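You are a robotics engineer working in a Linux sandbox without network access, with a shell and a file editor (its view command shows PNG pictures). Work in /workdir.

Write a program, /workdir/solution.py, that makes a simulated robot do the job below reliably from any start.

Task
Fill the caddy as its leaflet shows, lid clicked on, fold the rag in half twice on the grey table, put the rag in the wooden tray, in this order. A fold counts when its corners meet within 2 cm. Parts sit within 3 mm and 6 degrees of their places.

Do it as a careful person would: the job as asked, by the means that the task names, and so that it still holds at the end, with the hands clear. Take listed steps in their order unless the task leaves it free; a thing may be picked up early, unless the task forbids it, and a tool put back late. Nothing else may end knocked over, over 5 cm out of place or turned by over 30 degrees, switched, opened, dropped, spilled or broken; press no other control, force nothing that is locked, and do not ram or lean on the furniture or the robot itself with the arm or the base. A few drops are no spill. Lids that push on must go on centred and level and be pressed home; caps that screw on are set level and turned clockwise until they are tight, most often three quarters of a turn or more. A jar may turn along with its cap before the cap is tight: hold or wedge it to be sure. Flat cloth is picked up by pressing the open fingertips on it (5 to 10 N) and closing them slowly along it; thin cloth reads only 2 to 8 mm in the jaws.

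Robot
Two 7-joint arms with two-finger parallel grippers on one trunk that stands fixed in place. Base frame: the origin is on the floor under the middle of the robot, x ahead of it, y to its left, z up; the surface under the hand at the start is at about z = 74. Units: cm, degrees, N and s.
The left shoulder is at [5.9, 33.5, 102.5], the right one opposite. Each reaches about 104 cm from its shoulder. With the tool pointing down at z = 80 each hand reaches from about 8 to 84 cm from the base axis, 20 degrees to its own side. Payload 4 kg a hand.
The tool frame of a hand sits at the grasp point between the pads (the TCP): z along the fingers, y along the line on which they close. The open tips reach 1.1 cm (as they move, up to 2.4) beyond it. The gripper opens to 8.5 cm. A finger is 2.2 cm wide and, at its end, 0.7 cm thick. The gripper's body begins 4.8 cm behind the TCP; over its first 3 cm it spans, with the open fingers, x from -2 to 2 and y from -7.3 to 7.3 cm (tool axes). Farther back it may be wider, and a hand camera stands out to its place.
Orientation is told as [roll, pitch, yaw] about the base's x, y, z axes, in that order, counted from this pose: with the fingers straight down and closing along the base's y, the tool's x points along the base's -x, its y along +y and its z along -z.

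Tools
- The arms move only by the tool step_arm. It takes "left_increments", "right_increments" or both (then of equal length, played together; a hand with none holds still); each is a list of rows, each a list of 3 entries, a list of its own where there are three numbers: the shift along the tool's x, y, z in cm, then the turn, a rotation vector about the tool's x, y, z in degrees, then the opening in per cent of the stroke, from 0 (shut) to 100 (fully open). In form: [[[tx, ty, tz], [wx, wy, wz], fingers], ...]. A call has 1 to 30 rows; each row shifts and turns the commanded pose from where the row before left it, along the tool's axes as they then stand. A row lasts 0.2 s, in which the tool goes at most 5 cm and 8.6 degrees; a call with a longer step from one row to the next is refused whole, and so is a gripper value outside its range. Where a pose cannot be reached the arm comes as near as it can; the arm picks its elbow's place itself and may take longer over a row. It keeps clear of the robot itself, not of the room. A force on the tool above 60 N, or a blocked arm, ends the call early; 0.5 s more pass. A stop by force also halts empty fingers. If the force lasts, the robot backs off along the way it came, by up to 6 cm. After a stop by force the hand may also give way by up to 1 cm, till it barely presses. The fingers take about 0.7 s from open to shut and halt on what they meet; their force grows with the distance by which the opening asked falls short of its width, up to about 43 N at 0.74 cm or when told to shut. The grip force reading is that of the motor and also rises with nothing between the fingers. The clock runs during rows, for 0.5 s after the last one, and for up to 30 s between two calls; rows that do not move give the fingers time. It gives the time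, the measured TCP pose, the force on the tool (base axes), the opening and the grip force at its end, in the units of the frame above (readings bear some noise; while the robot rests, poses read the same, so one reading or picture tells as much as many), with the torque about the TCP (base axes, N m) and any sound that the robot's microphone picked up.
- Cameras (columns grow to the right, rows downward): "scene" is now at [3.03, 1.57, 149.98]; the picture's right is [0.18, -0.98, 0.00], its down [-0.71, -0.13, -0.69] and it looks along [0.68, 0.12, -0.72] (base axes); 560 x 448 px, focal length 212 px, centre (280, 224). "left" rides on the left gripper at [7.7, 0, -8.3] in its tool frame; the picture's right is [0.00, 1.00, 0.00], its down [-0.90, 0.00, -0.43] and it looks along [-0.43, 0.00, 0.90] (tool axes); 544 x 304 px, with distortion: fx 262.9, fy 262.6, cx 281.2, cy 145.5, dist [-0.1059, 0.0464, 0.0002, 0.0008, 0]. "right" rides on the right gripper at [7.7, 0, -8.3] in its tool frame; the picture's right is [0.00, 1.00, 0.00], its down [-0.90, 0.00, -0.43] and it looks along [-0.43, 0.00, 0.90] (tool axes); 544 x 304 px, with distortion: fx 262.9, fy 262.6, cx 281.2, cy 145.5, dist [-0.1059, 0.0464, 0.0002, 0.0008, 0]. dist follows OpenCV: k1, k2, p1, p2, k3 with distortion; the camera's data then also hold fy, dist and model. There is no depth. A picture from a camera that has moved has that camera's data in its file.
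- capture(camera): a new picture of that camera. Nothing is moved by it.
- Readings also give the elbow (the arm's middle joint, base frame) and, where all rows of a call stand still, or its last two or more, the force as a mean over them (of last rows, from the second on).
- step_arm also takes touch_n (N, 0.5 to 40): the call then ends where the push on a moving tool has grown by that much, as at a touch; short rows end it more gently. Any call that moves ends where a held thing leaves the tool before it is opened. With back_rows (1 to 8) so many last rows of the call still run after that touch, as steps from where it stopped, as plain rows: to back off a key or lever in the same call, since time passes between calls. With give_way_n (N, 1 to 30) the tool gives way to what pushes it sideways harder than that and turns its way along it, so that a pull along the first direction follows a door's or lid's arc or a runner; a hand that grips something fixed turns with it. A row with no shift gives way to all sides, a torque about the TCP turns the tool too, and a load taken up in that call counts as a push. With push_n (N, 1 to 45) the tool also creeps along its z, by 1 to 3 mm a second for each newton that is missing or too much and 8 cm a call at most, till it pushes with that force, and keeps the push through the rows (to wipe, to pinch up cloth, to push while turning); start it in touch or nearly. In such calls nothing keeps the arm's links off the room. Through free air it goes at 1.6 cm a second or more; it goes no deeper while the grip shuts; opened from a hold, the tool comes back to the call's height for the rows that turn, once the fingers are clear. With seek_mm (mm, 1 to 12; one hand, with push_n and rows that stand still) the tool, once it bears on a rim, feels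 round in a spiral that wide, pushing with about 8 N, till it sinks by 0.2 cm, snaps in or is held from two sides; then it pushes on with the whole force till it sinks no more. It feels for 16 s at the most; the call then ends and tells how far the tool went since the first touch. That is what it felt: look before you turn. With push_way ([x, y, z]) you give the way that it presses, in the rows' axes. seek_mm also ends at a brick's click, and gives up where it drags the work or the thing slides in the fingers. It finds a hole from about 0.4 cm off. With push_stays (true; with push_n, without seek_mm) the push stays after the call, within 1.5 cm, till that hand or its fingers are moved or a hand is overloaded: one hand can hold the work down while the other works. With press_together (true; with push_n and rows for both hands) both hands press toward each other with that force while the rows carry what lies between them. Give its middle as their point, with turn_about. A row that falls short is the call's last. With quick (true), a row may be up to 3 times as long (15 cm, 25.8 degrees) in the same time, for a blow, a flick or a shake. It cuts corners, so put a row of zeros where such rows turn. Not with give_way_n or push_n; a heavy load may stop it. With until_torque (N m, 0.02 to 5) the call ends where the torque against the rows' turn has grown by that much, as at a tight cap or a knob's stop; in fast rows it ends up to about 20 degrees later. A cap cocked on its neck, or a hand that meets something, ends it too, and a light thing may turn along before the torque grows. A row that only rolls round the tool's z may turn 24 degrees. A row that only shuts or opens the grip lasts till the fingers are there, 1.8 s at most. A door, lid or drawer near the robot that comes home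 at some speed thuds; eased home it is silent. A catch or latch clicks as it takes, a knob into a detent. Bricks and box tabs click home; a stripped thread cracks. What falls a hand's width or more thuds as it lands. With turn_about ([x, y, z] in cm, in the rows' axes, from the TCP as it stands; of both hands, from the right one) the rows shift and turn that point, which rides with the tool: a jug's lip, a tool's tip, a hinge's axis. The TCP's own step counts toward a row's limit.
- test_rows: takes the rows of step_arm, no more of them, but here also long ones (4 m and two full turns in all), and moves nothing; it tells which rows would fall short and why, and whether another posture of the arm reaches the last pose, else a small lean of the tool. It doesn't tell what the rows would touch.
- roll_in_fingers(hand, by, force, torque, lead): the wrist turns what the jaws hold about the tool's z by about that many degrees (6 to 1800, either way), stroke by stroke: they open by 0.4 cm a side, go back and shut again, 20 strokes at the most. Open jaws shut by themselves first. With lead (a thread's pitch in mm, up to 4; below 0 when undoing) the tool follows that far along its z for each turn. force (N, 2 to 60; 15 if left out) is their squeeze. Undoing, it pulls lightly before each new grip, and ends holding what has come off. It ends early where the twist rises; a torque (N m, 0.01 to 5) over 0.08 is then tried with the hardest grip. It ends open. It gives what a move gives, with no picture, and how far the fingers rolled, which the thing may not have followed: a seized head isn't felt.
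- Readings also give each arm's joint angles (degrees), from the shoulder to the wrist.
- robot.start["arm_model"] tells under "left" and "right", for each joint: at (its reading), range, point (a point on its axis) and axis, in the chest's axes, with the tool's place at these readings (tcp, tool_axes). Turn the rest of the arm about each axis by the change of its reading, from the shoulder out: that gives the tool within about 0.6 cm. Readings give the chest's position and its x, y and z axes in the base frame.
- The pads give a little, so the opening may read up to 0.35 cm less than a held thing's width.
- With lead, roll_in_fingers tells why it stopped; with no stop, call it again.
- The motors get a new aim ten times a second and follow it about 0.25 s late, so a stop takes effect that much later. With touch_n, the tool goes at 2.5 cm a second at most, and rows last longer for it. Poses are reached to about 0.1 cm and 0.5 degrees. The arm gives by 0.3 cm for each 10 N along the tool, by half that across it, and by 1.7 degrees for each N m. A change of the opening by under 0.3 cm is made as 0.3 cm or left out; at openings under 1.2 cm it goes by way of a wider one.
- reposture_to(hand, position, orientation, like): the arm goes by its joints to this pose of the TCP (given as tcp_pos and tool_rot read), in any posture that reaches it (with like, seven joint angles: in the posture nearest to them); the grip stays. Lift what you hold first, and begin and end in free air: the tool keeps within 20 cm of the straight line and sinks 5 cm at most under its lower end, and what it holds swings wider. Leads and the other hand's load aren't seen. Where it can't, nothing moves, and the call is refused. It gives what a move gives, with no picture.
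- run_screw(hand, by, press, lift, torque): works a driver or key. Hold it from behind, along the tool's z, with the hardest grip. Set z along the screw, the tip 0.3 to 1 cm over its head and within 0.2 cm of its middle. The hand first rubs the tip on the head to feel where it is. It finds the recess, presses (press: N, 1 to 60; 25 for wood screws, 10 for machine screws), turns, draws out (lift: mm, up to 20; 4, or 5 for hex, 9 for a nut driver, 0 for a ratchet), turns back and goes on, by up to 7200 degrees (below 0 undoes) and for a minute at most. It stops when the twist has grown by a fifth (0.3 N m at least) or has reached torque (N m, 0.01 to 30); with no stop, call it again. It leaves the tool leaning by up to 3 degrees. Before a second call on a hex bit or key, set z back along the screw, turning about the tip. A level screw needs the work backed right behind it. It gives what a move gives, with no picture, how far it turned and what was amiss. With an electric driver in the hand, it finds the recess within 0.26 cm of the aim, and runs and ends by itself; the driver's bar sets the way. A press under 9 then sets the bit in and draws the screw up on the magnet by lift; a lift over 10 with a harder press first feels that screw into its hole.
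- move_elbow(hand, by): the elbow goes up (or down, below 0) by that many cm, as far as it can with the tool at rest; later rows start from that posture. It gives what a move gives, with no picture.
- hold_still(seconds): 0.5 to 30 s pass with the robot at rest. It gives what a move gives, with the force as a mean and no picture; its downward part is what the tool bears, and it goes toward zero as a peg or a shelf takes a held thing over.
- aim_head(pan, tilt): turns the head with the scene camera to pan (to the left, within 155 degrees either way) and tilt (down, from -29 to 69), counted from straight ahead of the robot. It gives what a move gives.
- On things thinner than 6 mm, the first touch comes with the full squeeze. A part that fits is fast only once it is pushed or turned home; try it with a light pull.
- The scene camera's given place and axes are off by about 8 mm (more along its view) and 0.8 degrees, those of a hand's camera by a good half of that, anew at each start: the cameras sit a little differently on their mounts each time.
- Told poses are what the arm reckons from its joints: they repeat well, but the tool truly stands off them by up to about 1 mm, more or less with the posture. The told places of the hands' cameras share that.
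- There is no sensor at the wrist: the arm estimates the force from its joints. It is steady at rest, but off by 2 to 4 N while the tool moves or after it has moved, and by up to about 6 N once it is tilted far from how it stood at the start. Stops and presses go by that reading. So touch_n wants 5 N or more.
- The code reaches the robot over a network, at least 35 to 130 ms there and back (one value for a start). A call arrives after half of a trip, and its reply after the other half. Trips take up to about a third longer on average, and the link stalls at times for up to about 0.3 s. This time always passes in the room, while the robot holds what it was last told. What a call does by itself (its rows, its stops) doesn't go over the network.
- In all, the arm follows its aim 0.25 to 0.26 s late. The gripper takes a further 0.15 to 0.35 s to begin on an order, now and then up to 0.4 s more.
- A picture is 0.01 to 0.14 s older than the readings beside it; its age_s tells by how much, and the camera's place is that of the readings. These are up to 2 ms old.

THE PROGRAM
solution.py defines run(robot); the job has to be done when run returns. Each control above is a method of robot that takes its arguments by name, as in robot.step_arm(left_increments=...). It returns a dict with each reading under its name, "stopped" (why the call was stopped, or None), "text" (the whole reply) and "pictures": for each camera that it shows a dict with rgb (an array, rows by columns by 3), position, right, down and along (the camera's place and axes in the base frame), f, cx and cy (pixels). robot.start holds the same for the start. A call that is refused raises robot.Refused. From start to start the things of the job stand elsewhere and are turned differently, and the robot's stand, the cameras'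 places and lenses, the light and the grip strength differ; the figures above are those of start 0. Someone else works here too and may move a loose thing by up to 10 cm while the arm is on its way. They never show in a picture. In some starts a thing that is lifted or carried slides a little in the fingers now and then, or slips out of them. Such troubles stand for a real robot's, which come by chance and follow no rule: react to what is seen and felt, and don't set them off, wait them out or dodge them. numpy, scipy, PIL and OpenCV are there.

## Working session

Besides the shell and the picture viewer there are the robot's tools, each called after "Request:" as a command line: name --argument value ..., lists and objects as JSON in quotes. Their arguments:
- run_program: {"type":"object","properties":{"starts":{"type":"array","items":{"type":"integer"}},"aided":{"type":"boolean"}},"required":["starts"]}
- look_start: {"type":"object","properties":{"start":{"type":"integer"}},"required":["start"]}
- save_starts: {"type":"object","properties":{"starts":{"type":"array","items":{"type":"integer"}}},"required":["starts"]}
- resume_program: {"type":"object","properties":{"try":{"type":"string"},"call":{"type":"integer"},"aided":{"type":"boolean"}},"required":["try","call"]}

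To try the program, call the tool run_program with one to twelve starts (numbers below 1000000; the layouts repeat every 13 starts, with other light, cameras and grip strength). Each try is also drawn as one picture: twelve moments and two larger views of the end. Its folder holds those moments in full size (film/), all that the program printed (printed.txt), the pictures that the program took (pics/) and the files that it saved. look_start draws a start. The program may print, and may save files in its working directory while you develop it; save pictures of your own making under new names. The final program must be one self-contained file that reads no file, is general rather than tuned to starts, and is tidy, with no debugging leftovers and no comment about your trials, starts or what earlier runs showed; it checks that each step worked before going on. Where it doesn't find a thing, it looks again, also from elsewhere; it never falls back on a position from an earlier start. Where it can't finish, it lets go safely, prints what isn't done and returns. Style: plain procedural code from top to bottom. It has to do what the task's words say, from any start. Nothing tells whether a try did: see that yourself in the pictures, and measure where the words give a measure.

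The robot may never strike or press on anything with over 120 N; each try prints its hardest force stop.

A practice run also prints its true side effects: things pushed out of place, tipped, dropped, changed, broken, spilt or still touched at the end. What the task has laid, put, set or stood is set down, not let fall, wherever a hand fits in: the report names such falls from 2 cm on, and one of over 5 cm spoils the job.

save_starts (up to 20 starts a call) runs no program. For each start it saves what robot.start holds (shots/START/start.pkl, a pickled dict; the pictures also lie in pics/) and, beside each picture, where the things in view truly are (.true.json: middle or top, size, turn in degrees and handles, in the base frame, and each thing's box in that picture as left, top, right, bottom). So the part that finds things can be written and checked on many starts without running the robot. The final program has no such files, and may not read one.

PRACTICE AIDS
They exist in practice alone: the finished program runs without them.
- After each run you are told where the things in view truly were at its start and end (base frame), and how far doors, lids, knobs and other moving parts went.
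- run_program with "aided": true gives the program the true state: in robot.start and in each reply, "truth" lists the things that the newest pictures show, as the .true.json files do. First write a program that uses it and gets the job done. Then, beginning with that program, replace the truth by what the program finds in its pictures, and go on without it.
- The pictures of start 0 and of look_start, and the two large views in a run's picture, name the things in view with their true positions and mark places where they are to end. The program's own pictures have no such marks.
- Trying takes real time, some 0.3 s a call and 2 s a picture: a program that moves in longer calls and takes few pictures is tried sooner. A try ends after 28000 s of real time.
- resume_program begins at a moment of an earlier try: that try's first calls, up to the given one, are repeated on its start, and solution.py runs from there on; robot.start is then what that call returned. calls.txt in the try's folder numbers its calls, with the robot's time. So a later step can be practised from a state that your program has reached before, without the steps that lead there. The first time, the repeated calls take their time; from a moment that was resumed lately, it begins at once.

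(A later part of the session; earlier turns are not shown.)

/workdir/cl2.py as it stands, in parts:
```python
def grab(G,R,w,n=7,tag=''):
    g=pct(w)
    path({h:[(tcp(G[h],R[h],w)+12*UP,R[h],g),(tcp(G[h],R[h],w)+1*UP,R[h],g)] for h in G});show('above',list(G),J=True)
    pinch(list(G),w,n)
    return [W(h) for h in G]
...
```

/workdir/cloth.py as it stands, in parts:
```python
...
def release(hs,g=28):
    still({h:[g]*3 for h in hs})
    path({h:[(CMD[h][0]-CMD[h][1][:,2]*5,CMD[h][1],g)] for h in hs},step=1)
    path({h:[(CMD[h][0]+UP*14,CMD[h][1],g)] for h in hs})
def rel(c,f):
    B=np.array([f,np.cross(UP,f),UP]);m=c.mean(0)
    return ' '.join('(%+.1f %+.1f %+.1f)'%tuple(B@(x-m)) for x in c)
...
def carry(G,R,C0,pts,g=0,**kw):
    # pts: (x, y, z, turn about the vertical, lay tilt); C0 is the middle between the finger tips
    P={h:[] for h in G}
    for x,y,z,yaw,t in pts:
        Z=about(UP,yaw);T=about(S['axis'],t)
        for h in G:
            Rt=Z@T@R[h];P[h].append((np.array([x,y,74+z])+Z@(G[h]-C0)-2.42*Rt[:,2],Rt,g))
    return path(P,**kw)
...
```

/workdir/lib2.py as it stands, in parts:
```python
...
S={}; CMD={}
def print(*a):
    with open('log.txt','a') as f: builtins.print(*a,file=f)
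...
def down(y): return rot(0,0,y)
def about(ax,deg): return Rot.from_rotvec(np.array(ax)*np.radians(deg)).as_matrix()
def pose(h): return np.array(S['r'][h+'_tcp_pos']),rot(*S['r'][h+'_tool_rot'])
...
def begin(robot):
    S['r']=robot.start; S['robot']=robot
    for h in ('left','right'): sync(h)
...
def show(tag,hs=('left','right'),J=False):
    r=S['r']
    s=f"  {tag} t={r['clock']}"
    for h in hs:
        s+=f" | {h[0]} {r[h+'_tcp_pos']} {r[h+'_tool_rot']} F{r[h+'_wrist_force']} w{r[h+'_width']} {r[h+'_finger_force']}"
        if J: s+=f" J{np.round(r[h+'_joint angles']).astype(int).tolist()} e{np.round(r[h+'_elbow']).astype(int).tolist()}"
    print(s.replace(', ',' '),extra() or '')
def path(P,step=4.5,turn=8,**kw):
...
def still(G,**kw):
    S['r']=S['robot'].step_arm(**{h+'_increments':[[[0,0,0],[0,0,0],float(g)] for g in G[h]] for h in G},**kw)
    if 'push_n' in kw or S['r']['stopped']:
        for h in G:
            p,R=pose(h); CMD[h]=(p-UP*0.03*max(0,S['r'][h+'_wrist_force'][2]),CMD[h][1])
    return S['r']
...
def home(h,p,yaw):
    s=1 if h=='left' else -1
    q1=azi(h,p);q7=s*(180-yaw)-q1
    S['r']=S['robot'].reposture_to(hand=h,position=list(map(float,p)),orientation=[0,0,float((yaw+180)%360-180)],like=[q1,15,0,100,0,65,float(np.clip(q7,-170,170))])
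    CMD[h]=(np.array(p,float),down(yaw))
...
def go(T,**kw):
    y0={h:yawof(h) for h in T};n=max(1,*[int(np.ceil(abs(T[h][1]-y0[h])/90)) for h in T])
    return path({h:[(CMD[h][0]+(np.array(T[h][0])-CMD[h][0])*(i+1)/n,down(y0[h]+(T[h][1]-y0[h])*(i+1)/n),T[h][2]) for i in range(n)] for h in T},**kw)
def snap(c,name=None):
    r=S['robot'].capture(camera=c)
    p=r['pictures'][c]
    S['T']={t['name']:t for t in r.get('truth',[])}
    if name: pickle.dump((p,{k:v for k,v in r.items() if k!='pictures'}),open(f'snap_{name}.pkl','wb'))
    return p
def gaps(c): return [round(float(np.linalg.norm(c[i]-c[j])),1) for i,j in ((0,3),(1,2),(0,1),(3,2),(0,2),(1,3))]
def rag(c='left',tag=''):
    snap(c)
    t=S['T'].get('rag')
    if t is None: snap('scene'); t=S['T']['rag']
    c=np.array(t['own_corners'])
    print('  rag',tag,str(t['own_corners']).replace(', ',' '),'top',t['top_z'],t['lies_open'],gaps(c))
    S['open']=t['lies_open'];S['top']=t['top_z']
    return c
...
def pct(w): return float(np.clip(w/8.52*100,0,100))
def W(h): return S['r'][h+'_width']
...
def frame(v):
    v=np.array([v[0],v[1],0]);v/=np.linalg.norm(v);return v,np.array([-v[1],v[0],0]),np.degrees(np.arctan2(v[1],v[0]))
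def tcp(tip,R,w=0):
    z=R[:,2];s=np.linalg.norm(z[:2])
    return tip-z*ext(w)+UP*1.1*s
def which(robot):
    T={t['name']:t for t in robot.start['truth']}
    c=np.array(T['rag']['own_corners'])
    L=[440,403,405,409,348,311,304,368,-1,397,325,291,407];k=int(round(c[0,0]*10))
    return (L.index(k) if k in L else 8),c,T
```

View /workdir/v/a.png

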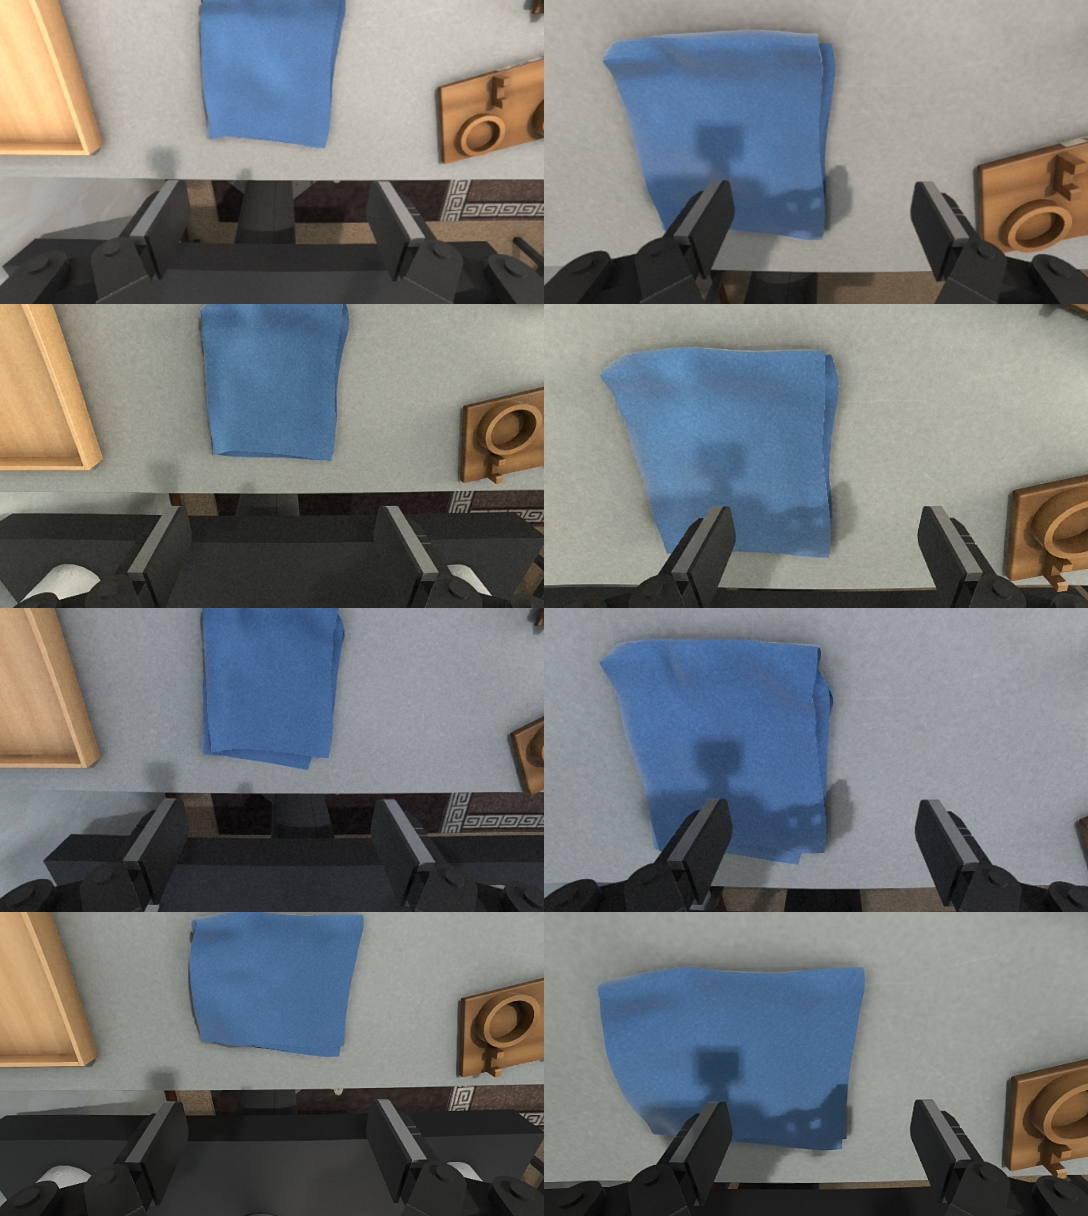

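```bash
cd /workdir && tail -n +15 runs/004_start3/printed.txt | cut -c1-200; tail -n +15 runs/004_start1/printed.txt | cut -c1-200; sed -n '/def run/,$p' runs/004_start3/solution.py | head -60; for d in runs/006_start* runs/007_start*; do echo "## $d"; cat $d/printed.txt $d/log.txt 2>/dev/null | grep -E 'variant|rag|^\[|^=' | cut -c1-150 | tail -7; done
```

```text
up t=56.2 | l [53.5 19.67 92.04] [-0.1 0.1 -92.6] F[0.0 0.4 -0.7] w8.52 0.0 | r [53.11 -12.4 92.0] [0.0 -0.1 87.2] F[0.2 0.1 -0.1] w8.52 0.0 
   rag [[58.7, 21.0, 74.7], [58.9, -14.4, 74.6], [64.8, -15.0, 74.1], [65.9, 20.7, 74.3]] top 76.9 0.51
gaps [-7.2  0.3  0.4] [-5.9  0.6  0.5] 96.72873091697693
up t=43.1 | l [65.72 12.17 80.55] [-19.8 -0.1 -88.0] F[1.0 -1.5 0.4] w3.4 0.1 | r [67.34 -19.66 80.3] [19.9 0.0 92.0] F[-0.8 3.2 0.1] w3.4 0.1 ['left hand out of reach, approached as far as the arm ca
   rag [[39.8, 1.3, 74.1], [64.6, -24.1, 74.5], [74.3, -21.3, 74.1], [66.3, 14.0, 74.3]] top 77.1 0.75
gaps [-26.5 -12.7  -0.2] [-9.7 -2.8  0.4] 72.57276749610901
def run(robot):
    t0=time.time()
    begin(robot)
    T={t['name']:t for t in robot.start['truth']}
    c=np.array(T['rag']['own_corners'])  # near-left, near-right, far-right, far-left
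    w,ins={403:(3,1.0),409:(4,2.7),397:(2,.4)}[int(round(c[0,0]*10))]
    print('variant',w,ins)
    ex=(c[3]-c[0]);ex[2]=0;ex/=np.linalg.norm(ex);ey=np.array([-ex[1],ex[0],0])
    a=np.degrees(np.arctan2(ex[1],ex[0]))
    R={'left':down(a-90),'right':down(a+90)}
    c[:,2]=74
    G={'left':c[0]+ins*ex-2.2*ey,'right':c[1]+ins*ex+2.2*ey}
    home('left',[40,22,100],a-90);home('right',[40,-25,100],a+90);show('home',J=True)
    g=pct(w)
    path({h:[(G[h]+16*UP,R[h],g),(G[h]+3*UP,R[h],g)] for h in G});show('above',J=True)
    snap('right')
    for h in G:
        still({h:[g]*4},push_n=7);show('push',[h])
        still({h:list(np.linspace(g,0,10))+[0]},push_n=7);show('shut',[h])
    snap('right')
    path({h:[(G[h]+15*UP+3*ex,R[h],0)] for h in G},step=2);show('lift')
    c=rag('right');snap('left')
    E={'left':c[3]-2.2*ey,'right':c[2]+2.2*ey}
    back=w/2+ins-.5
    for h in E: E[h]=E[h]-back*ex;E[h][2]=74+3.2
    Rt={h:about(ey,20)@R[h] for h in G}
    L=(E['left']-G['left'])@ex
    path({h:[(E[h]-ex*L*.5+UP*11.5,R[h],0),(E[h]-ex*4+UP*6,Rt[h],0)] for h in G},step=2);show('mid',J=True)
    c=rag('right')
    path({h:[(E[h]+.8*ex,Rt[h],0)] for h in G},step=1.5);show('over',J=True)
    c=rag('right');snap('left')
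    still({h:np.linspace(0,40,5) for h in G});show('open')
    snap('right')
    path({h:[(E[h]+2*ex+UP*4,Rt[h],40),(E[h]-ex*7+UP*15,R[h],100)] for h in G},step=2);show('up')
    c=rag('right');snap('left')
    print('gaps',c[0]-c[3],c[1]-c[2],time.time()-t0)
## runs/006_start1
[1.0, 0.7, 36.3, 36.1, 36.9, 35.4]
   rag [[53.8, 10.9, 74.1], [54.0, 4.9, 74.1], [57.2, 6.3, 74.8], [57.2, 9.0, 75.7]] top 93.2 0.09
[4.2, 3.6, 6.0, 2.8, 5.8, 5.4]
   rag [[54.5, 7.5, 75.1], [53.4, 3.8, 74.1], [57.9, 4.6, 74.1], [58.3, 4.5, 74.5]] top 76.9 0.27
[4.9, 4.6, 4.0, 0.6, 4.6, 5.0]
   rag [[54.4, 6.8, 74.2], [53.2, 3.6, 74.1], [57.8, 3.9, 74.1], [58.3, 3.7, 74.4]] top 76.8 0.29
[5.0, 4.6, 3.4, 0.6, 4.5, 5.1] [[54.4, 6.8, 74.2], [53.2, 3.6, 74.1], [57.8, 3.9, 74.1], [58.3, 3.7, 74.4]]
## runs/006_start3
[0.9, 0.7, 36.3, 36.2, 37.0, 35.5]
   rag [[58.5, 23.0, 74.1], [58.9, -13.3, 74.1], [58.9, -14.0, 74.3], [58.1, 22.2, 74.4]] top 75.6 0.53
[0.9, 0.7, 36.3, 36.2, 37.0, 35.5]
   rag [[58.5, 23.0, 74.1], [58.9, -13.3, 74.1], [58.9, -14.0, 74.3], [58.1, 22.2, 74.4]] top 75.6 0.53
[0.9, 0.7, 36.3, 36.2, 37.0, 35.5]
   rag [[58.5, 23.0, 74.1], [58.9, -13.3, 74.1], [58.9, -14.0, 74.3], [58.1, 22.2, 74.4]] top 75.6 0.53
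[0.9, 0.7, 36.3, 36.2, 37.0, 35.5] [[58.5, 23.0, 74.1], [58.9, -13.3, 74.1], [58.9, -14.0, 74.3], [58.1, 22.2, 74.4]]
## runs/006_start9
[1.0, 0.7, 36.4, 36.2, 37.1, 35.5]
   rag [[55.3, 26.3, 74.1], [59.1, -4.2, 74.1], [59.5, -4.4, 74.3], [55.8, 24.3, 74.4]] top 78.4 0.43
[2.1, 0.5, 30.7, 28.9, 31.0, 28.7]
   rag [[55.3, 26.3, 74.1], [59.4, -3.3, 74.1], [59.8, -3.5, 74.3], [55.8, 24.3, 74.4]] top 79.8 0.42
[2.1, 0.5, 29.9, 28.1, 30.1, 27.8]
   rag [[46.4, 19.6, 74.1], [62.3, -3.9, 74.1], [62.7, -3.9, 74.3], [47.7, 18.0, 74.4]] top 76.6 0.4
[2.1, 0.4, 28.4, 26.5, 28.6, 26.3] [[46.4, 19.6, 74.1], [62.3, -3.9, 74.1], [62.7, -3.9, 74.3], [47.7, 18.0, 74.4]]
## runs/007_start1
[1.1, 0.6, 36.0, 35.5, 36.6, 34.9]
== w,n 6 7
   rag [[57.9, 16.6, 74.1], [57.7, -19.6, 74.1], [57.8, -20.2, 74.3], [57.8, 15.5, 74.5]] top 75.6 0.51
[1.2, 0.6, 36.2, 35.7, 36.8, 35.1]
== w,n 6 10
   rag [[57.2, 16.2, 74.1], [57.0, -19.7, 74.1], [57.1, -20.2, 74.3], [57.1, 15.0, 74.5]] top 76.2 0.5
[1.3, 0.5, 35.9, 35.2, 36.4, 34.7]
## runs/007_start3
[2.1, 0.9, 33.6, 31.7, 33.5, 31.7]
== w,n 8 7
   rag [[55.5, 18.9, 74.1], [56.3, -11.5, 74.1], [58.0, -11.1, 74.1], [56.0, 18.7, 74.4]] top 78.4 0.43
[0.6, 1.7, 30.4, 29.9, 30.1, 30.2]
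== w,n 8 10
   rag [[57.2, 16.4, 74.1], [57.3, -10.2, 74.1], [59.4, -9.4, 74.1], [57.3, 16.4, 74.5]] top 79.0 0.41
[0.4, 2.2, 26.6, 25.9, 25.9, 26.6]
## runs/007_start9
[1.2, 1.0, 34.7, 34.6, 35.7, 33.6]
== w,n 4.5 14
   rag [[56.7, 25.5, 74.1], [56.6, -8.3, 74.1], [57.0, -8.9, 74.3], [56.2, 24.8, 74.5]] top 76.7 0.48
[0.9, 0.7, 33.8, 33.7, 34.4, 33.1]
== w,n 7 14
   rag [[55.3, 25.9, 74.1], [55.2, -7.3, 74.1], [55.8, -7.9, 74.3], [55.7, 24.0, 74.4]] top 77.4 0.46
[2.0, 0.9, 33.2, 31.9, 33.8, 31.3]
```

```bash
cd /workdir && cat > cl3.py <<'EOF'
def f1A(c,edge,yc):
    ex,ey,a=frame(c[3]-c[0]+c[2]-c[1]);c[:,2]=74
    home('left',[45,20,100],a+270);home('right',[45,-22,100],a+90)
    R={'left':down(a-90),'right':down(a+90)}
    G={'left':(c[0]+c[3])/2-3*ey-.1*ex,'right':(c[1]+c[2])/2+3*ey-.1*ex}
    ws=grab(G,R,4.5);C=(G['left']+G['right'])/2;S['axis']=ey
    y=np.clip(C[1],yc+3 if yc<3 else yc-2,yc+3)
    carry(G,R,C,[(C[0]-4,C[1],9,0,0),(edge-2,y,16,-a,0)],step=2)
    carry(G,R,C,[(edge-2,y,11,-a,0),(edge+6,y,9,-a,0),(edge+14,y,5,-a,15),(edge+18,y,1.2,-a,20)],step=1.5);show('laid',J=True)
    release(list(G));c=rag('left')
    print('= fold1A',ws,c[0]-c[3],c[1]-c[2],S['top'],'open side',c[:,0].mean()-edge)
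    return c
def slay(c,edge,yc,d=3.3,w=4.5,io=1.8,ic=2.3,tilt=30,zr=1.3,unpinch=False):
    e=c[0]+c[3]-c[1]-c[2];ex,ey,a=frame([e[1],-e[0]]);m=(c[1]+c[2])/2;m[2]=74
    R={'left':about(ey,6)@down(a+180),'right':about(ey,-6)@down(a)}
    G={'right':m+io*ex+d*ey,'left':m+(14.6-ic)*ex+(d+.2)*ey};g=pct(w)
    go({'right':(G['right']-8*ey-5*ex+20*UP,a+360,g),'left':(G['left']+20*ey+20*UP,a+180,g)})
    ws=grab(G,R,w);C=(G['left']+G['right'])/2;S['axis']=ex
    c1=rag('right');B=np.array([ex,ey,UP])
    def held(c): 
        p,Rr=pose('right');t=p+2.42*Rr[:,2]
        return ' '.join(str(B@(c[i]-t)) for i in (1,2))
    print('= pinch',ws,held(c1))
    L=36.2-d-1.4;y0=min(yc-9,-2)
    carry(G,R,C,[(C[0],C[1]+1,4,0,0)],step=1)
    carry(G,R,C,[(C[0],y0-1,L-8,-a,0),(C[0],y0-3,L+1.5,-a,0)],step=2);show('up',J=True)
    c=rag('right');snap('scene');print('= hang',[W(h) for h in G],held(c),'free',c[0]-[C[0],y0-3,74],c[3]-[C[0],y0-3,74])
    carry(G,R,C,[(C[0],y0+4,L-2,-a,0),(C[0],y0+18.5,L-17,-a,0)],step=1.2);show('half',J=True)
    c=rag('right');s=(c[0]+c[3])/2;print('= half',c[0]-c[3],s-[C[0]-(14.6-ic+io)/2,y0,74])
    x=C[0]+s[0]-(C[0]-(14.6-ic+io)/2);U=L-18;sf=s[1]+18
    pts=[(x,sf+(U-.2)*np.cos(t),.6+U*np.sin(t),-a,-tilt*(t-np.pi/2)/np.radians(70)) for t in np.radians([110,130,147,160])]
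    ye=s[1]+d+1.4
    carry(G,R,C,pts+[(x,ye-.4,3,-a,-tilt),(x,ye,zr,-a,-tilt*(not unpinch))],step=1);show('laid',J=True)
    c=rag('right');print('= laid',rel(c,np.array([0,1.,0])),'lower moved',(c[0]+c[3])/2-s)
    if unpinch:
        still({h:[0]*6 for h in G},push_n=4);still({h:list(np.linspace(0,pct(4),8))+[pct(4)]*2 for h in G},push_n=4)
    else: still({h:list(np.linspace(10,pct(5),6))+[pct(5)]*2 for h in G})
    path({h:[(CMD[h][0]-CMD[h][1][:,2]*5,CMD[h][1],pct(5))] for h in G},step=1)
    path({h:[(CMD[h][0]+UP*10,CMD[h][1],pct(5))] for h in G})
    c=rag('right');print('= end ',rel(c,np.array([0,1.,0])),'MAX',max(gaps(c)),'top',S['top'],S['open'])
    return c
EOF
cat > main.py <<'EOF'
def run(robot):
    import os
    begin(robot);k=int(os.getcwd().split('start')[-1])
    s,c,T=which(robot)
    edge=T['grey table']['top'][0]-29;yc=T['grey table']['top'][1]
    kw={0:dict(),1:dict(d=4.5),4:dict(),6:dict(unpinch=True),10:dict(d=4.5,unpinch=True),11:dict(d=2.7,w=4.2)}[k]
    print('== start',k,kw)
    c=f1A(c,edge,yc);c=slay(c,edge,yc,**kw)
    go({'right':([35,-30,105],360,50)})
    go({'left':([edge+12,c[0,1]+7,88],180,100)});snap('left','top')
EOF
cat lib2.py cloth.py cl2.py cl3.py main.py > solution.py; python3 mock.py 0 6
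```

```text
mock ok 0 72.2
mock ok 6 73.9
```

Request:
run_program --starts '[0,1,4,6,10,11]' --aided true

```text
start 0: the program ran to its end; ended at 106 s after 32 calls; force stops 0; side effects: none; picture: runs/016_start0/film.png
truly, at the start (base frame, cm): paste caddy middle [49.2, -24.7, 75.4], turned -88.0 degrees; paste jar middle [71.3, -11.2, 77.0], turned 64.0 degrees; sponge damper middle [70.8, -19.3, 75.7], turned -79.0 degrees; round brush middle [60.2, -26.9, 75.9], turned -76.0 degrees; jar lid middle [80.4, -25.3, 74.7], turned -108.0 degrees; rag middle [59.5, 10.2, 74.1], its own corners [[44.0, 29.0, 74.1], [44.1, -7.2, 74.1], [74.1, -8.0, 74.1], [74.0, 28.2, 74.3]], 100% lying open; grey table top [70.3, 11.0, 74.0], turned -90.0 degrees; wooden tray top [59.3, 46.5, 74.5], turned -90.0 degrees; brush rest middle [59.7, -25.4, 74.9], turned -76.0 degrees
truly, at the end (base frame, cm): paste caddy middle [49.2, -24.7, 75.4], turned -88.0 degrees; paste jar middle [71.3, -11.2, 77.0], turned 64.0 degrees; sponge damper middle [70.8, -19.3, 75.7], turned -79.0 degrees; round brush middle [60.2, -26.9, 75.9], turned -76.0 degrees; jar lid middle [80.4, -25.3, 74.7], turned -108.0 degrees; rag middle [58.1, 10.3, 74.8], its own corners [[48.1, 5.9, 74.1], [50.8, 6.1, 74.4], [57.4, 7.8, 74.3], [53.1, -0.1, 74.3]], 26% lying open; grey table top [70.3, 11.0, 74.0], turned -90.0 degrees; wooden tray top [59.3, 46.5, 74.5], turned -90.0 degrees; leaflet middle [88.9, 11.3, 87.3], turned -91.0 degrees; wooden tray middle [59.3, 46.5, 75.5], turned -90.0 degrees; brush rest middle [59.7, -25.4, 74.9], turned -76.0 degrees

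start 1: the program ran to its end; ended at 99 s after 33 calls; force stops 0; side effects: none; picture: runs/016_start1/film.png
truly, at the start (base frame, cm): paste caddy middle [46.6, -33.9, 75.4], turned 108.0 degrees; paste jar middle [66.6, -29.0, 77.0], turned 3.0 degrees; sponge damper middle [69.1, -39.9, 75.7], turned -18.0 degrees; round brush middle [59.5, -38.5, 75.9], turned -86.0 degrees; jar lid middle [70.6, -48.4, 74.7], turned 173.0 degrees; rag middle [56.9, -2.7, 74.1], its own corners [[40.3, 15.1, 74.1], [42.6, -21.0, 74.1], [72.6, -19.9, 74.1], [70.3, 16.2, 74.3]], 100% lying open; grey table top [65.3, -4.0, 74.0], turned -90.0 degrees; wooden tray top [54.3, 31.5, 74.5], turned -90.0 degrees; brush rest middle [59.2, -37.1, 74.9], turned -86.0 degrees; wooden tray middle [54.3, 31.5, 75.5], turned -90.0 degrees; leaflet middle [83.3, -3.4, 87.3], turned -89.0 degrees
truly, at the end (base frame, cm): paste caddy middle [46.6, -33.9, 75.4], turned 108.0 degrees; paste jar middle [66.6, -29.0, 77.0], turned 3.0 degrees; sponge damper middle [69.1, -39.9, 75.7], turned -18.0 degrees; round brush middle [59.5, -38.5, 75.9], turned -86.0 degrees; jar lid middle [70.6, -48.4, 74.7], turned 173.0 degrees; rag middle [50.1, 3.4, 74.7], its own corners [[41.5, -1.4, 74.1], [43.4, 1.7, 74.7], [43.0, 1.3, 74.5], [43.0, -2.2, 74.1]], 26% lying open; grey table top [65.3, -4.0, 74.0], turned -90.0 degrees; wooden tray top [54.3, 31.5, 74.5], turned -90.0 degrees; wooden tray middle [54.3, 31.5, 75.5], turned -90.0 degrees; leaflet middle [83.3, -3.4, 87.3], turned -89.0 degrees; brush rest middle [59.2, -37.1, 74.9], turned -86.0 degrees

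start 4: the program ran to its end; ended at 89 s after 32 calls; force stops 0; side effects: none; picture: runs/016_start4/film.png
truly, at the start (base frame, cm): paste caddy middle [37.7, -38.2, 75.4], turned 91.0 degrees; paste jar middle [52.9, -26.2, 77.0], turned 166.0 degrees; sponge damper middle [58.3, -37.6, 75.7], turned -145.0 degrees; round brush middle [50.0, -41.5, 75.9], turned -89.0 degrees; jar lid middle [68.3, -46.8, 74.7], turned -25.0 degrees; rag middle [51.4, -1.0, 74.1], its own corners [[34.8, 16.9, 74.1], [37.0, -19.3, 74.1], [67.1, -18.3, 74.1], [64.8, 17.8, 74.3]], 100% lying open; grey table top [60.3, -4.0, 74.0], turned -90.0 degrees; wooden tray top [49.3, 31.5, 74.5], turned -90.0 degrees; brush rest middle [49.8, -40.0, 74.9], turned -89.0 degrees
truly, at the end (base frame, cm): paste caddy middle [37.7, -38.2, 75.4], turned 91.0 degrees; paste jar middle [52.9, -26.2, 77.0], turned 166.0 degrees; sponge damper middle [58.3, -37.6, 75.7], turned -145.0 degrees; round brush middle [50.0, -41.5, 75.9], turned -89.0 degrees; rag middle [48.6, -3.9, 75.2], its own corners [[38.0, -9.2, 74.1], [42.1, -6.2, 75.8], [46.9, -7.6, 74.8], [43.3, -12.3, 74.1]], 25% lying open; grey table top [60.3, -4.0, 74.0], turned -90.0 degrees; wooden tray top [49.3, 31.5, 74.5], turned -90.0 degrees; leaflet middle [78.1, 3.1, 87.3], turned -92.0 degrees; brush rest middle [49.8, -40.0, 74.9], turned -89.0 degrees; wooden tray middle [49.3, 31.5, 75.5], turned -90.0 degrees

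start 6: the program ran to its end; ended at 95 s after 34 calls; force stops 0; side effects: none; picture: runs/016_start6/film.png
truly, at the start (base frame, cm): paste caddy middle [34.9, -36.4, 75.4], turned -76.0 degrees; paste jar middle [56.5, -43.9, 77.0], turned 159.0 degrees; sponge damper middle [48.9, -49.3, 75.7], turned 84.0 degrees; round brush middle [51.8, -30.7, 75.9], turned -109.0 degrees; jar lid middle [70.3, -31.9, 74.7], turned -17.0 degrees; rag middle [46.5, -6.0, 74.1], its own corners [[30.4, 12.3, 74.1], [31.6, -23.9, 74.1], [61.6, -23.8, 74.1], [60.4, 12.5, 74.3]], 100% lying open; grey table top [55.3, -4.0, 74.0], turned -90.0 degrees; wooden tray top [44.3, 31.5, 74.5], turned -90.0 degrees; brush rest middle [52.1, -29.2, 74.9], turned -109.0 degrees; leaflet middle [72.6, 1.4, 87.3], turned -87.0 degrees
truly, at the end (base frame, cm): paste caddy middle [34.9, -36.4, 75.4], turned -76.0 degrees; paste jar middle [56.5, -43.9, 77.0], turned 159.0 degrees; sponge damper middle [48.9, -49.3, 75.7], turned 84.0 degrees; round brush middle [51.8, -30.7, 75.9], turned -109.0 degrees; jar lid middle [70.3, -31.9, 74.7], turned -17.0 degrees; rag middle [49.7, -3.0, 75.3], its own corners [[32.8, -7.9, 74.1], [44.9, -11.8, 74.1], [51.7, -0.6, 75.4], [53.6, -13.5, 74.1]], 31% lying open; grey table top [55.3, -4.0, 74.0], turned -90.0 degrees; wooden tray top [44.3, 31.5, 74.5], turned -90.0 degrees; leaflet middle [72.6, 1.4, 87.3], turned -87.0 degrees; brush rest middle [52.1, -29.2, 74.9], turned -109.0 degrees; wooden tray middle [44.3, 31.5, 75.5], turned -90.0 degrees

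start 10: the program ran to its end; ended at 106 s after 33 calls; force stops 0; side effects: none; picture: runs/016_start10/film.png
truly, at the start (base frame, cm): paste caddy middle [40.3, -34.6, 75.4], turned -56.0 degrees; paste jar middle [64.2, -27.8, 77.0], turned -100.0 degrees; sponge damper middle [69.5, -37.4, 75.7], turned -107.0 degrees; round brush middle [54.0, -28.5, 75.9], turned -90.0 degrees; jar lid middle [59.9, -37.3, 74.7], turned -167.0 degrees; rag middle [48.5, 6.7, 74.1], its own corners [[32.5, 25.1, 74.1], [33.6, -11.1, 74.1], [63.6, -11.1, 74.1], [62.5, 25.1, 74.3]], 100% lying open; grey table top [60.3, 6.0, 74.0], turned -90.0 degrees; wooden tray top [49.3, 41.5, 74.5], turned -90.0 degrees; leaflet middle [77.8, 0.9, 87.3], turned -91.0 degrees; brush rest middle [53.8, -27.0, 74.9], turned -90.0 degrees
truly, at the end (base frame, cm): paste caddy middle [40.3, -34.6, 75.4], turned -56.0 degrees; paste jar middle [64.2, -27.8, 77.0], turned -100.0 degrees; sponge damper middle [69.5, -37.4, 75.7], turned -107.0 degrees; round brush middle [54.0, -28.5, 75.9], turned -90.0 degrees; jar lid middle [59.9, -37.3, 74.7], turned -167.0 degrees; rag middle [47.6, 7.1, 74.5], its own corners [[38.2, 0.1, 74.1], [41.4, -0.3, 74.6], [41.3, 0.7, 74.5], [41.4, -1.8, 74.4]], 26% lying open; grey table top [60.3, 6.0, 74.0], turned -90.0 degrees; wooden tray top [49.3, 41.5, 74.5], turned -90.0 degrees; leaflet middle [77.8, 0.9, 87.3], turned -91.0 degrees; brush rest middle [53.8, -27.0, 74.9], turned -90.0 degrees; wooden tray middle [49.3, 41.5, 75.5], turned -90.0 degrees

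start 11: the program ran to its end; ended at 98 s after 32 calls; force stops 0; side effects: none; picture: runs/016_start11/film.png
truly, at the start (base frame, cm): paste caddy middle [36.8, -35.0, 75.4], turned 83.0 degrees; paste jar middle [55.7, -26.0, 77.0], turned 168.0 degrees; sponge damper middle [61.2, -40.3, 75.7], turned -16.0 degrees; round brush middle [51.5, -38.7, 75.9], turned -89.0 degrees; jar lid middle [64.6, -29.1, 74.7], turned -86.0 degrees; rag middle [45.3, -2.2, 74.1], its own corners [[29.1, 16.0, 74.1], [30.6, -20.2, 74.1], [60.6, -19.8, 74.1], [59.1, 16.3, 74.3]], 100% lying open; grey table top [55.3, -4.0, 74.0], turned -90.0 degrees; wooden tray top [44.3, 31.5, 74.5], turned -90.0 degrees; brush rest middle [51.3, -37.2, 74.9], turned -89.0 degrees; leaflet middle [72.6, 8.0, 87.3], turned -89.0 degrees
truly, at the end (base frame, cm): paste caddy middle [36.8, -35.0, 75.4], turned 83.0 degrees; paste jar middle [55.7, -26.0, 77.0], turned 168.0 degrees; sponge damper middle [61.2, -40.3, 75.7], turned -16.0 degrees; round brush middle [51.5, -38.7, 75.9], turned -89.0 degrees; jar lid middle [64.6, -29.1, 74.7], turned -86.0 degrees; rag middle [37.4, -3.3, 74.8], its own corners [[28.3, -9.4, 74.1], [30.8, -9.7, 76.6], [30.9, -9.2, 74.4], [31.6, -11.7, 74.3]], 25% lying open; grey table top [55.3, -4.0, 74.0], turned -90.0 degrees; wooden tray top [44.3, 31.5, 74.5], turned -90.0 degrees; brush rest middle [51.3, -37.2, 74.9], turned -89.0 degrees; leaflet middle [72.6, 8.0, 87.3], turned -89.0 degrees; wooden tray middle [44.3, 31.5, 75.5], turned -90.0 degrees
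```

```bash
cd /workdir && grep -hE '^(=|!!)' runs/016*/log.txt | cut -c1-200
```

```text
== start 0 {}
!! None ['right hand out of reach, approached as far as the arm can: row 2 (row 2: joint 4, 6 at its end (1 is at the sh']
= fold1A [0.2, 0.2] [-0.7  0.8  0.1] [-0.3  0.7  0.2] 75.5 open side 4.899999999999999
= pinch [0.32, 0.36] [-1.6 -1.3  0.2] [-1.2 -2.9 -0.3]
!! None ['left hand out of reach, approached as far as the arm can: row 12 (row 12: joint 4, 6 at its end (1 is at the s']
= hang [0.24, 0.36] [-1.6 -0.7 -1.5] [ 5.2 -2.5 -8.8] free [-7.8 10.1  0.1] [-4.7  8.6  0.1]
= half [-4.3  3.7  0. ] [3.4 4.4 0.1]
= laid (+0.4 +4.1 -0.2) (+1.5 +1.9 +0.5) (+2.4 -5.2 -0.0) (-4.4 -0.7 -0.1) lower moved [ 0.4 -0.1  0.1]
!! None ['right hand out of reach, approached as far as the arm can: row 3 (row 3: joint 4, 6 at its end (1 is at the sh']
= end  (+1.0 +4.2 -0.2) (+1.2 +1.6 +0.1) (+2.9 -5.0 +0.0) (-5.0 -0.8 +0.0) MAX 9.5 top 77.2 0.26
== start 1 {'d': 4.5}
= fold1A [0.29, 0.2] [-0.5  0.9  0.2] [-0.3  0.7  0.2] 75.4 open side 4.799999999999997
= pinch [0.48, 0.32] [-1.6 -1.8 -0.2] [-1.9 -2.7 -0.3]
!! None ['left hand out of reach, approached as far as the arm can: row 9 (row 9: joint 4 at its end (1 is at the should']
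= hang [0.48, 0.32] [-1.5 -1.1 -1.6] [-1.8 -0.7 -3.2] free [-6.6 17.7  0.2] [-5.8 17.2  0.1]
!! None ['left hand out of reach, approached as far as the arm can: row 7 (row 7: joint 4, 6 at its end (1 is at the sho']
= half [-1.4  0.9  0. ] [ 1.  10.3  0.1]
= laid (-1.4 +1.0 -0.3) (+2.1 -0.4 +0.7) (+1.2 -0.2 -0.1) (-2.0 -0.5 -0.3) lower moved [-0.2  0.1  0. ]
= end  (-1.2 +1.2 -0.2) (+1.9 -0.7 +0.4) (+1.5 -0.3 +0.2) (-2.1 -0.3 -0.2) MAX 4.0 top 76.5 0.26
== start 10 {'d': 4.5, 'unpinch': True}
= fold1A [0.24, 0.19] [-0.7  0.8  0.1] [-0.3  0.7  0.2] 75.5 open side 4.950000000000003
= pinch [0.76, 0.32] [-1.  -2.7 -0.2] [-1.4 -2.9 -0.4]
= hang [0.43, 0.27] [-0.9 -0.9 -2.1] [-1.1 -0.7 -3.3] free [-5.2 -1.7  1.7] [-2.9 -2.1  1.4]
= half [-3.7  1.6 -0.2] [3.5 1.2 0.2]
= laid (-0.2 +2.4 -0.3) (+1.7 -0.9 +0.2) (+0.8 -0.6 +0.1) (-2.2 -1.0 +0.0) lower moved [-0.2  1.   0.1]
= end  (+0.4 +2.4 -0.3) (+0.0 -0.8 +0.2) (+1.0 -0.7 +0.1) (-1.5 -0.8 +0.0) MAX 3.7 top 76.8 0.26
== start 11 {'d': 2.7, 'w': 4.2}
= fold1A [0.52, 0.28] [-0.4  0.8  0.1] [-0.1  0.8  0.2] 75.5 open side 4.775000000000006
= pinch [0.44, 0.36] [-1.6 -0.2 -0.2] [-1.3 -1.2 -0.2]
!! None ['left hand out of reach, approached as far as the arm can: row 16 (row 16: joint 6 at its end (1 is at the shou']
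= hang [0.44, 0.32] [-1.6 -0.1 -0.3] [-1.4  0.  -1.6] free [-12.8   0.9   2.5] [-11.    0.2   2.3]
= half [-3.1  2.5 -0.3] [-1.8  1.7  0.2]
= laid (-0.5 +1.8 -0.6) (+2.2 -0.1 +0.8) (+1.2 -0.3 -0.4) (-2.9 -1.5 +0.1) lower moved [ 0.1 -0.2  0.2]
= end  (+0.6 +2.1 -0.8) (+0.3 -0.4 +1.8) (+0.8 -0.5 -0.4) (-1.7 -1.2 -0.5) MAX 4.0 top 77.8 0.25
== start 4 {}
= fold1A [0.32, 0.36] [-0.7  0.8  0.1] [-0.4  0.7  0.2] 75.5 open side 5.125
= pinch [0.29, 0.43] [-1.8 -1.4 -0. ] [-1.6 -2.7 -0.2]
!! None ['left hand out of reach, approached as far as the arm can: row 13 (row 13: joint 4, 6 at its end (1 is at the s']
= hang [0.29, 0.4] [-1.9 -0.7 -1.4] [ 4.5 -4.2 -9.9] free [-10.6   5.5   0.1] [-3.7  3.2  0.1]
= half [-5.2  2.4  0. ] [3.6 1.7 0.1]
= laid (+0.0 +4.2 -0.4) (+1.1 +1.5 +0.8) (+2.1 -4.7 -0.1) (-3.3 -0.9 -0.4) lower moved [0.  0.5 0. ]
= end  (-0.4 +4.6 -0.6) (+2.6 +0.5 +1.1) (+1.2 -4.3 +0.1) (-3.5 -0.7 -0.6) MAX 9.1 top 78.3 0.25
== start 6 {'unpinch': True}
= fold1A [0.23, 0.2] [-0.7  0.8  0.1] [-0.3  0.7  0.2] 75.5 open side 4.950000000000003
= pinch [0.33, 0.99] [-1.7 -1.2  0.1] [-1.3 -3.  -0.2]
!! None ['left hand out of reach, approached as far as the arm can: row 15 (row 15: joint 6 at its end (1 is at the shou']
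= hang [0.23, 0.73] [-1.6 -0.7 -1.4] [  6.8  -1.8 -13.6] free [-8.6  1.4  1.5] [12.2 -2.9  0.1]
= half [-20.3   3.2  -0.1] [11.7  0.2  0.2]
= laid (-0.1 +13.0 -0.5) (-1.0 +1.8 -0.5) (+6.8 -6.1 +1.1) (-5.9 -8.5 -0.1) lower moved [-0.1  1.7  0.1]
= end  (+0.6 +12.9 -0.3) (-3.3 +0.8 -0.3) (+7.9 -6.0 +1.0) (-5.0 -7.9 -0.3) MAX 21.5 top 78.0 0.31
```

```bash
cd /workdir && cat > cl3.py <<'EOF'
def f1A(c,edge,yc):
    ex,ey,a=frame(c[3]-c[0]+c[2]-c[1]);c[:,2]=74
    home('left',[45,20,100],a+270);home('right',[45,-22,100],a+90)
    R={'left':down(a-90),'right':down(a+90)}
    G={'left':(c[0]+c[3])/2-3*ey-.1*ex,'right':(c[1]+c[2])/2+3*ey-.1*ex}
    ws=grab(G,R,4.5);C=(G['left']+G['right'])/2;S['axis']=ey
    y=np.clip(C[1],yc+3 if yc<3 else yc-2,yc+3)
    carry(G,R,C,[(C[0]-4,C[1],9,0,0),(edge-2,y,16,-a,0)],step=3)
    carry(G,R,C,[(edge-2,y,11,-a,0),(edge+6,y,9,-a,0),(edge+13,y,5,-a,10),(edge+17,y,1.2,-a,15)],step=2);show('laid',J=True)
    release(list(G));c=rag('left')
    print('= fold1A',ws,c[0]-c[3],c[1]-c[2],S['top'],'open side %.1f'%(c[:,0].mean()-edge))
    return c
def f2(c,edge,yc,w=5,io=1,ic=2.3,inner=None,gap=0,bias=0,tn=16,tf=7,n=7,tilt=20):
    e=c[0]+c[3]-c[1]-c[2];ex,ey,a=frame([e[1],-e[0]]);m=c.mean(0)+bias*ey;m[2]=74
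    G={'right':m+io*ex,'left':m+(14.6-ic)*ex};g=pct(w)
    if inner is not None:
        F=(c[2]+c[3])/2-.8*ex+bias*ey;F[2]=74;G['right']=F+(inner-1.1)*ex;tn,tf=0,14
    R={'left':about(ey,tf)@down(a+180),'right':about(ey,-tn)@down(a+180)}
    go({'right':(m-12*ey-3*ex+20*UP,a+180,g),'left':(G['left']+14*ey+20*UP,a+180,g)})
    path({h:[(tcp(G[h],R[h],w)+12*UP+(10 if h=='left' else 0)*ey,R[h],g)] for h in G});snap('right','above')
    path({h:[(tcp(G[h],R[h],w)+12*UP,R[h],g),(tcp(G[h],R[h],w)+1*UP,R[h],g)] for h in G});show('above',J=True)
    gp=pct(gap)
    still({h:[g]*8 for h in G},push_n=n);show('push')
    still({h:list(np.linspace(g,gp,12))+[gp,gp] for h in G},push_n=n);show('shut');ws=[W(h) for h in G]
    c1=rag('right');sg=-np.sign((c-c.mean(0))@ey)
    C=(G['left']+G['right'])/2;S['axis']=ex
    carry(G,R,C,[(C[0],C[1],4,0,0)],g=gp,step=.7);snap('right');carry(G,R,C,[(C[0]-3,C[1],19,0,0)],g=gp,step=2)
    c2=rag('right','hang');print('= in',sg*((c1-c)@ey),ws,[W(h) for h in G],'\n= hang',rel(c2,-ey),'z %.1f'%(c2[:,2].mean()-93))
    T=90-a;L=18;yc=min(yc,3)
    carry(G,R,C,[(edge-3,yc,L+1,T,0)],g=gp,step=2,turn=5);show('out',J=True)
    carry(G,R,C,[(edge-3,yc,10,T,0),(edge+6,yc,8,T,0),(edge+L-3,yc,4.5,T,tilt*.7),(edge+L+1.5,yc,1.2,T,tilt)],g=gp,step=1.5);show('laid',J=True)
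    f=np.array([1.,0,0])
    release(list(G))
    c=rag('left','end');print('= end ',rel(c,f),'MAX',max(gaps(c)),'top',S['top'],S['open'])
    return c
EOF
cat > main.py <<'EOF'
def run(robot):
    import os
    begin(robot);k=int(os.getcwd().split('start')[-1])
    s,c,T=which(robot)
    edge=T['grey table']['top'][0]-29;yc=T['grey table']['top'][1]
    kw={1:dict(inner=.6,w=4.5),2:dict(inner=.6,w=4.5),3:dict(inner=.9,w=4.5),4:dict(inner=.9,w=4.5),5:dict(inner=1.2,w=4.5),6:dict(inner=.9,w=5.2),
        7:dict(gap=.9),9:dict(gap=.9),10:dict(gap=.7),11:dict(gap=.7),12:dict(w=7,gap=1.),17:dict(w=7,gap=1.)}[k]
    print('== start',k,kw)
    c=f1A(c,edge,yc);c=f2(c,edge,yc,**kw)
EOF
cat lib2.py cloth.py cl2.py cl3.py main.py > solution.py; python3 mock.py 1 7
```

```text
mock ok 1 46.4
mock ok 7 46.6
```

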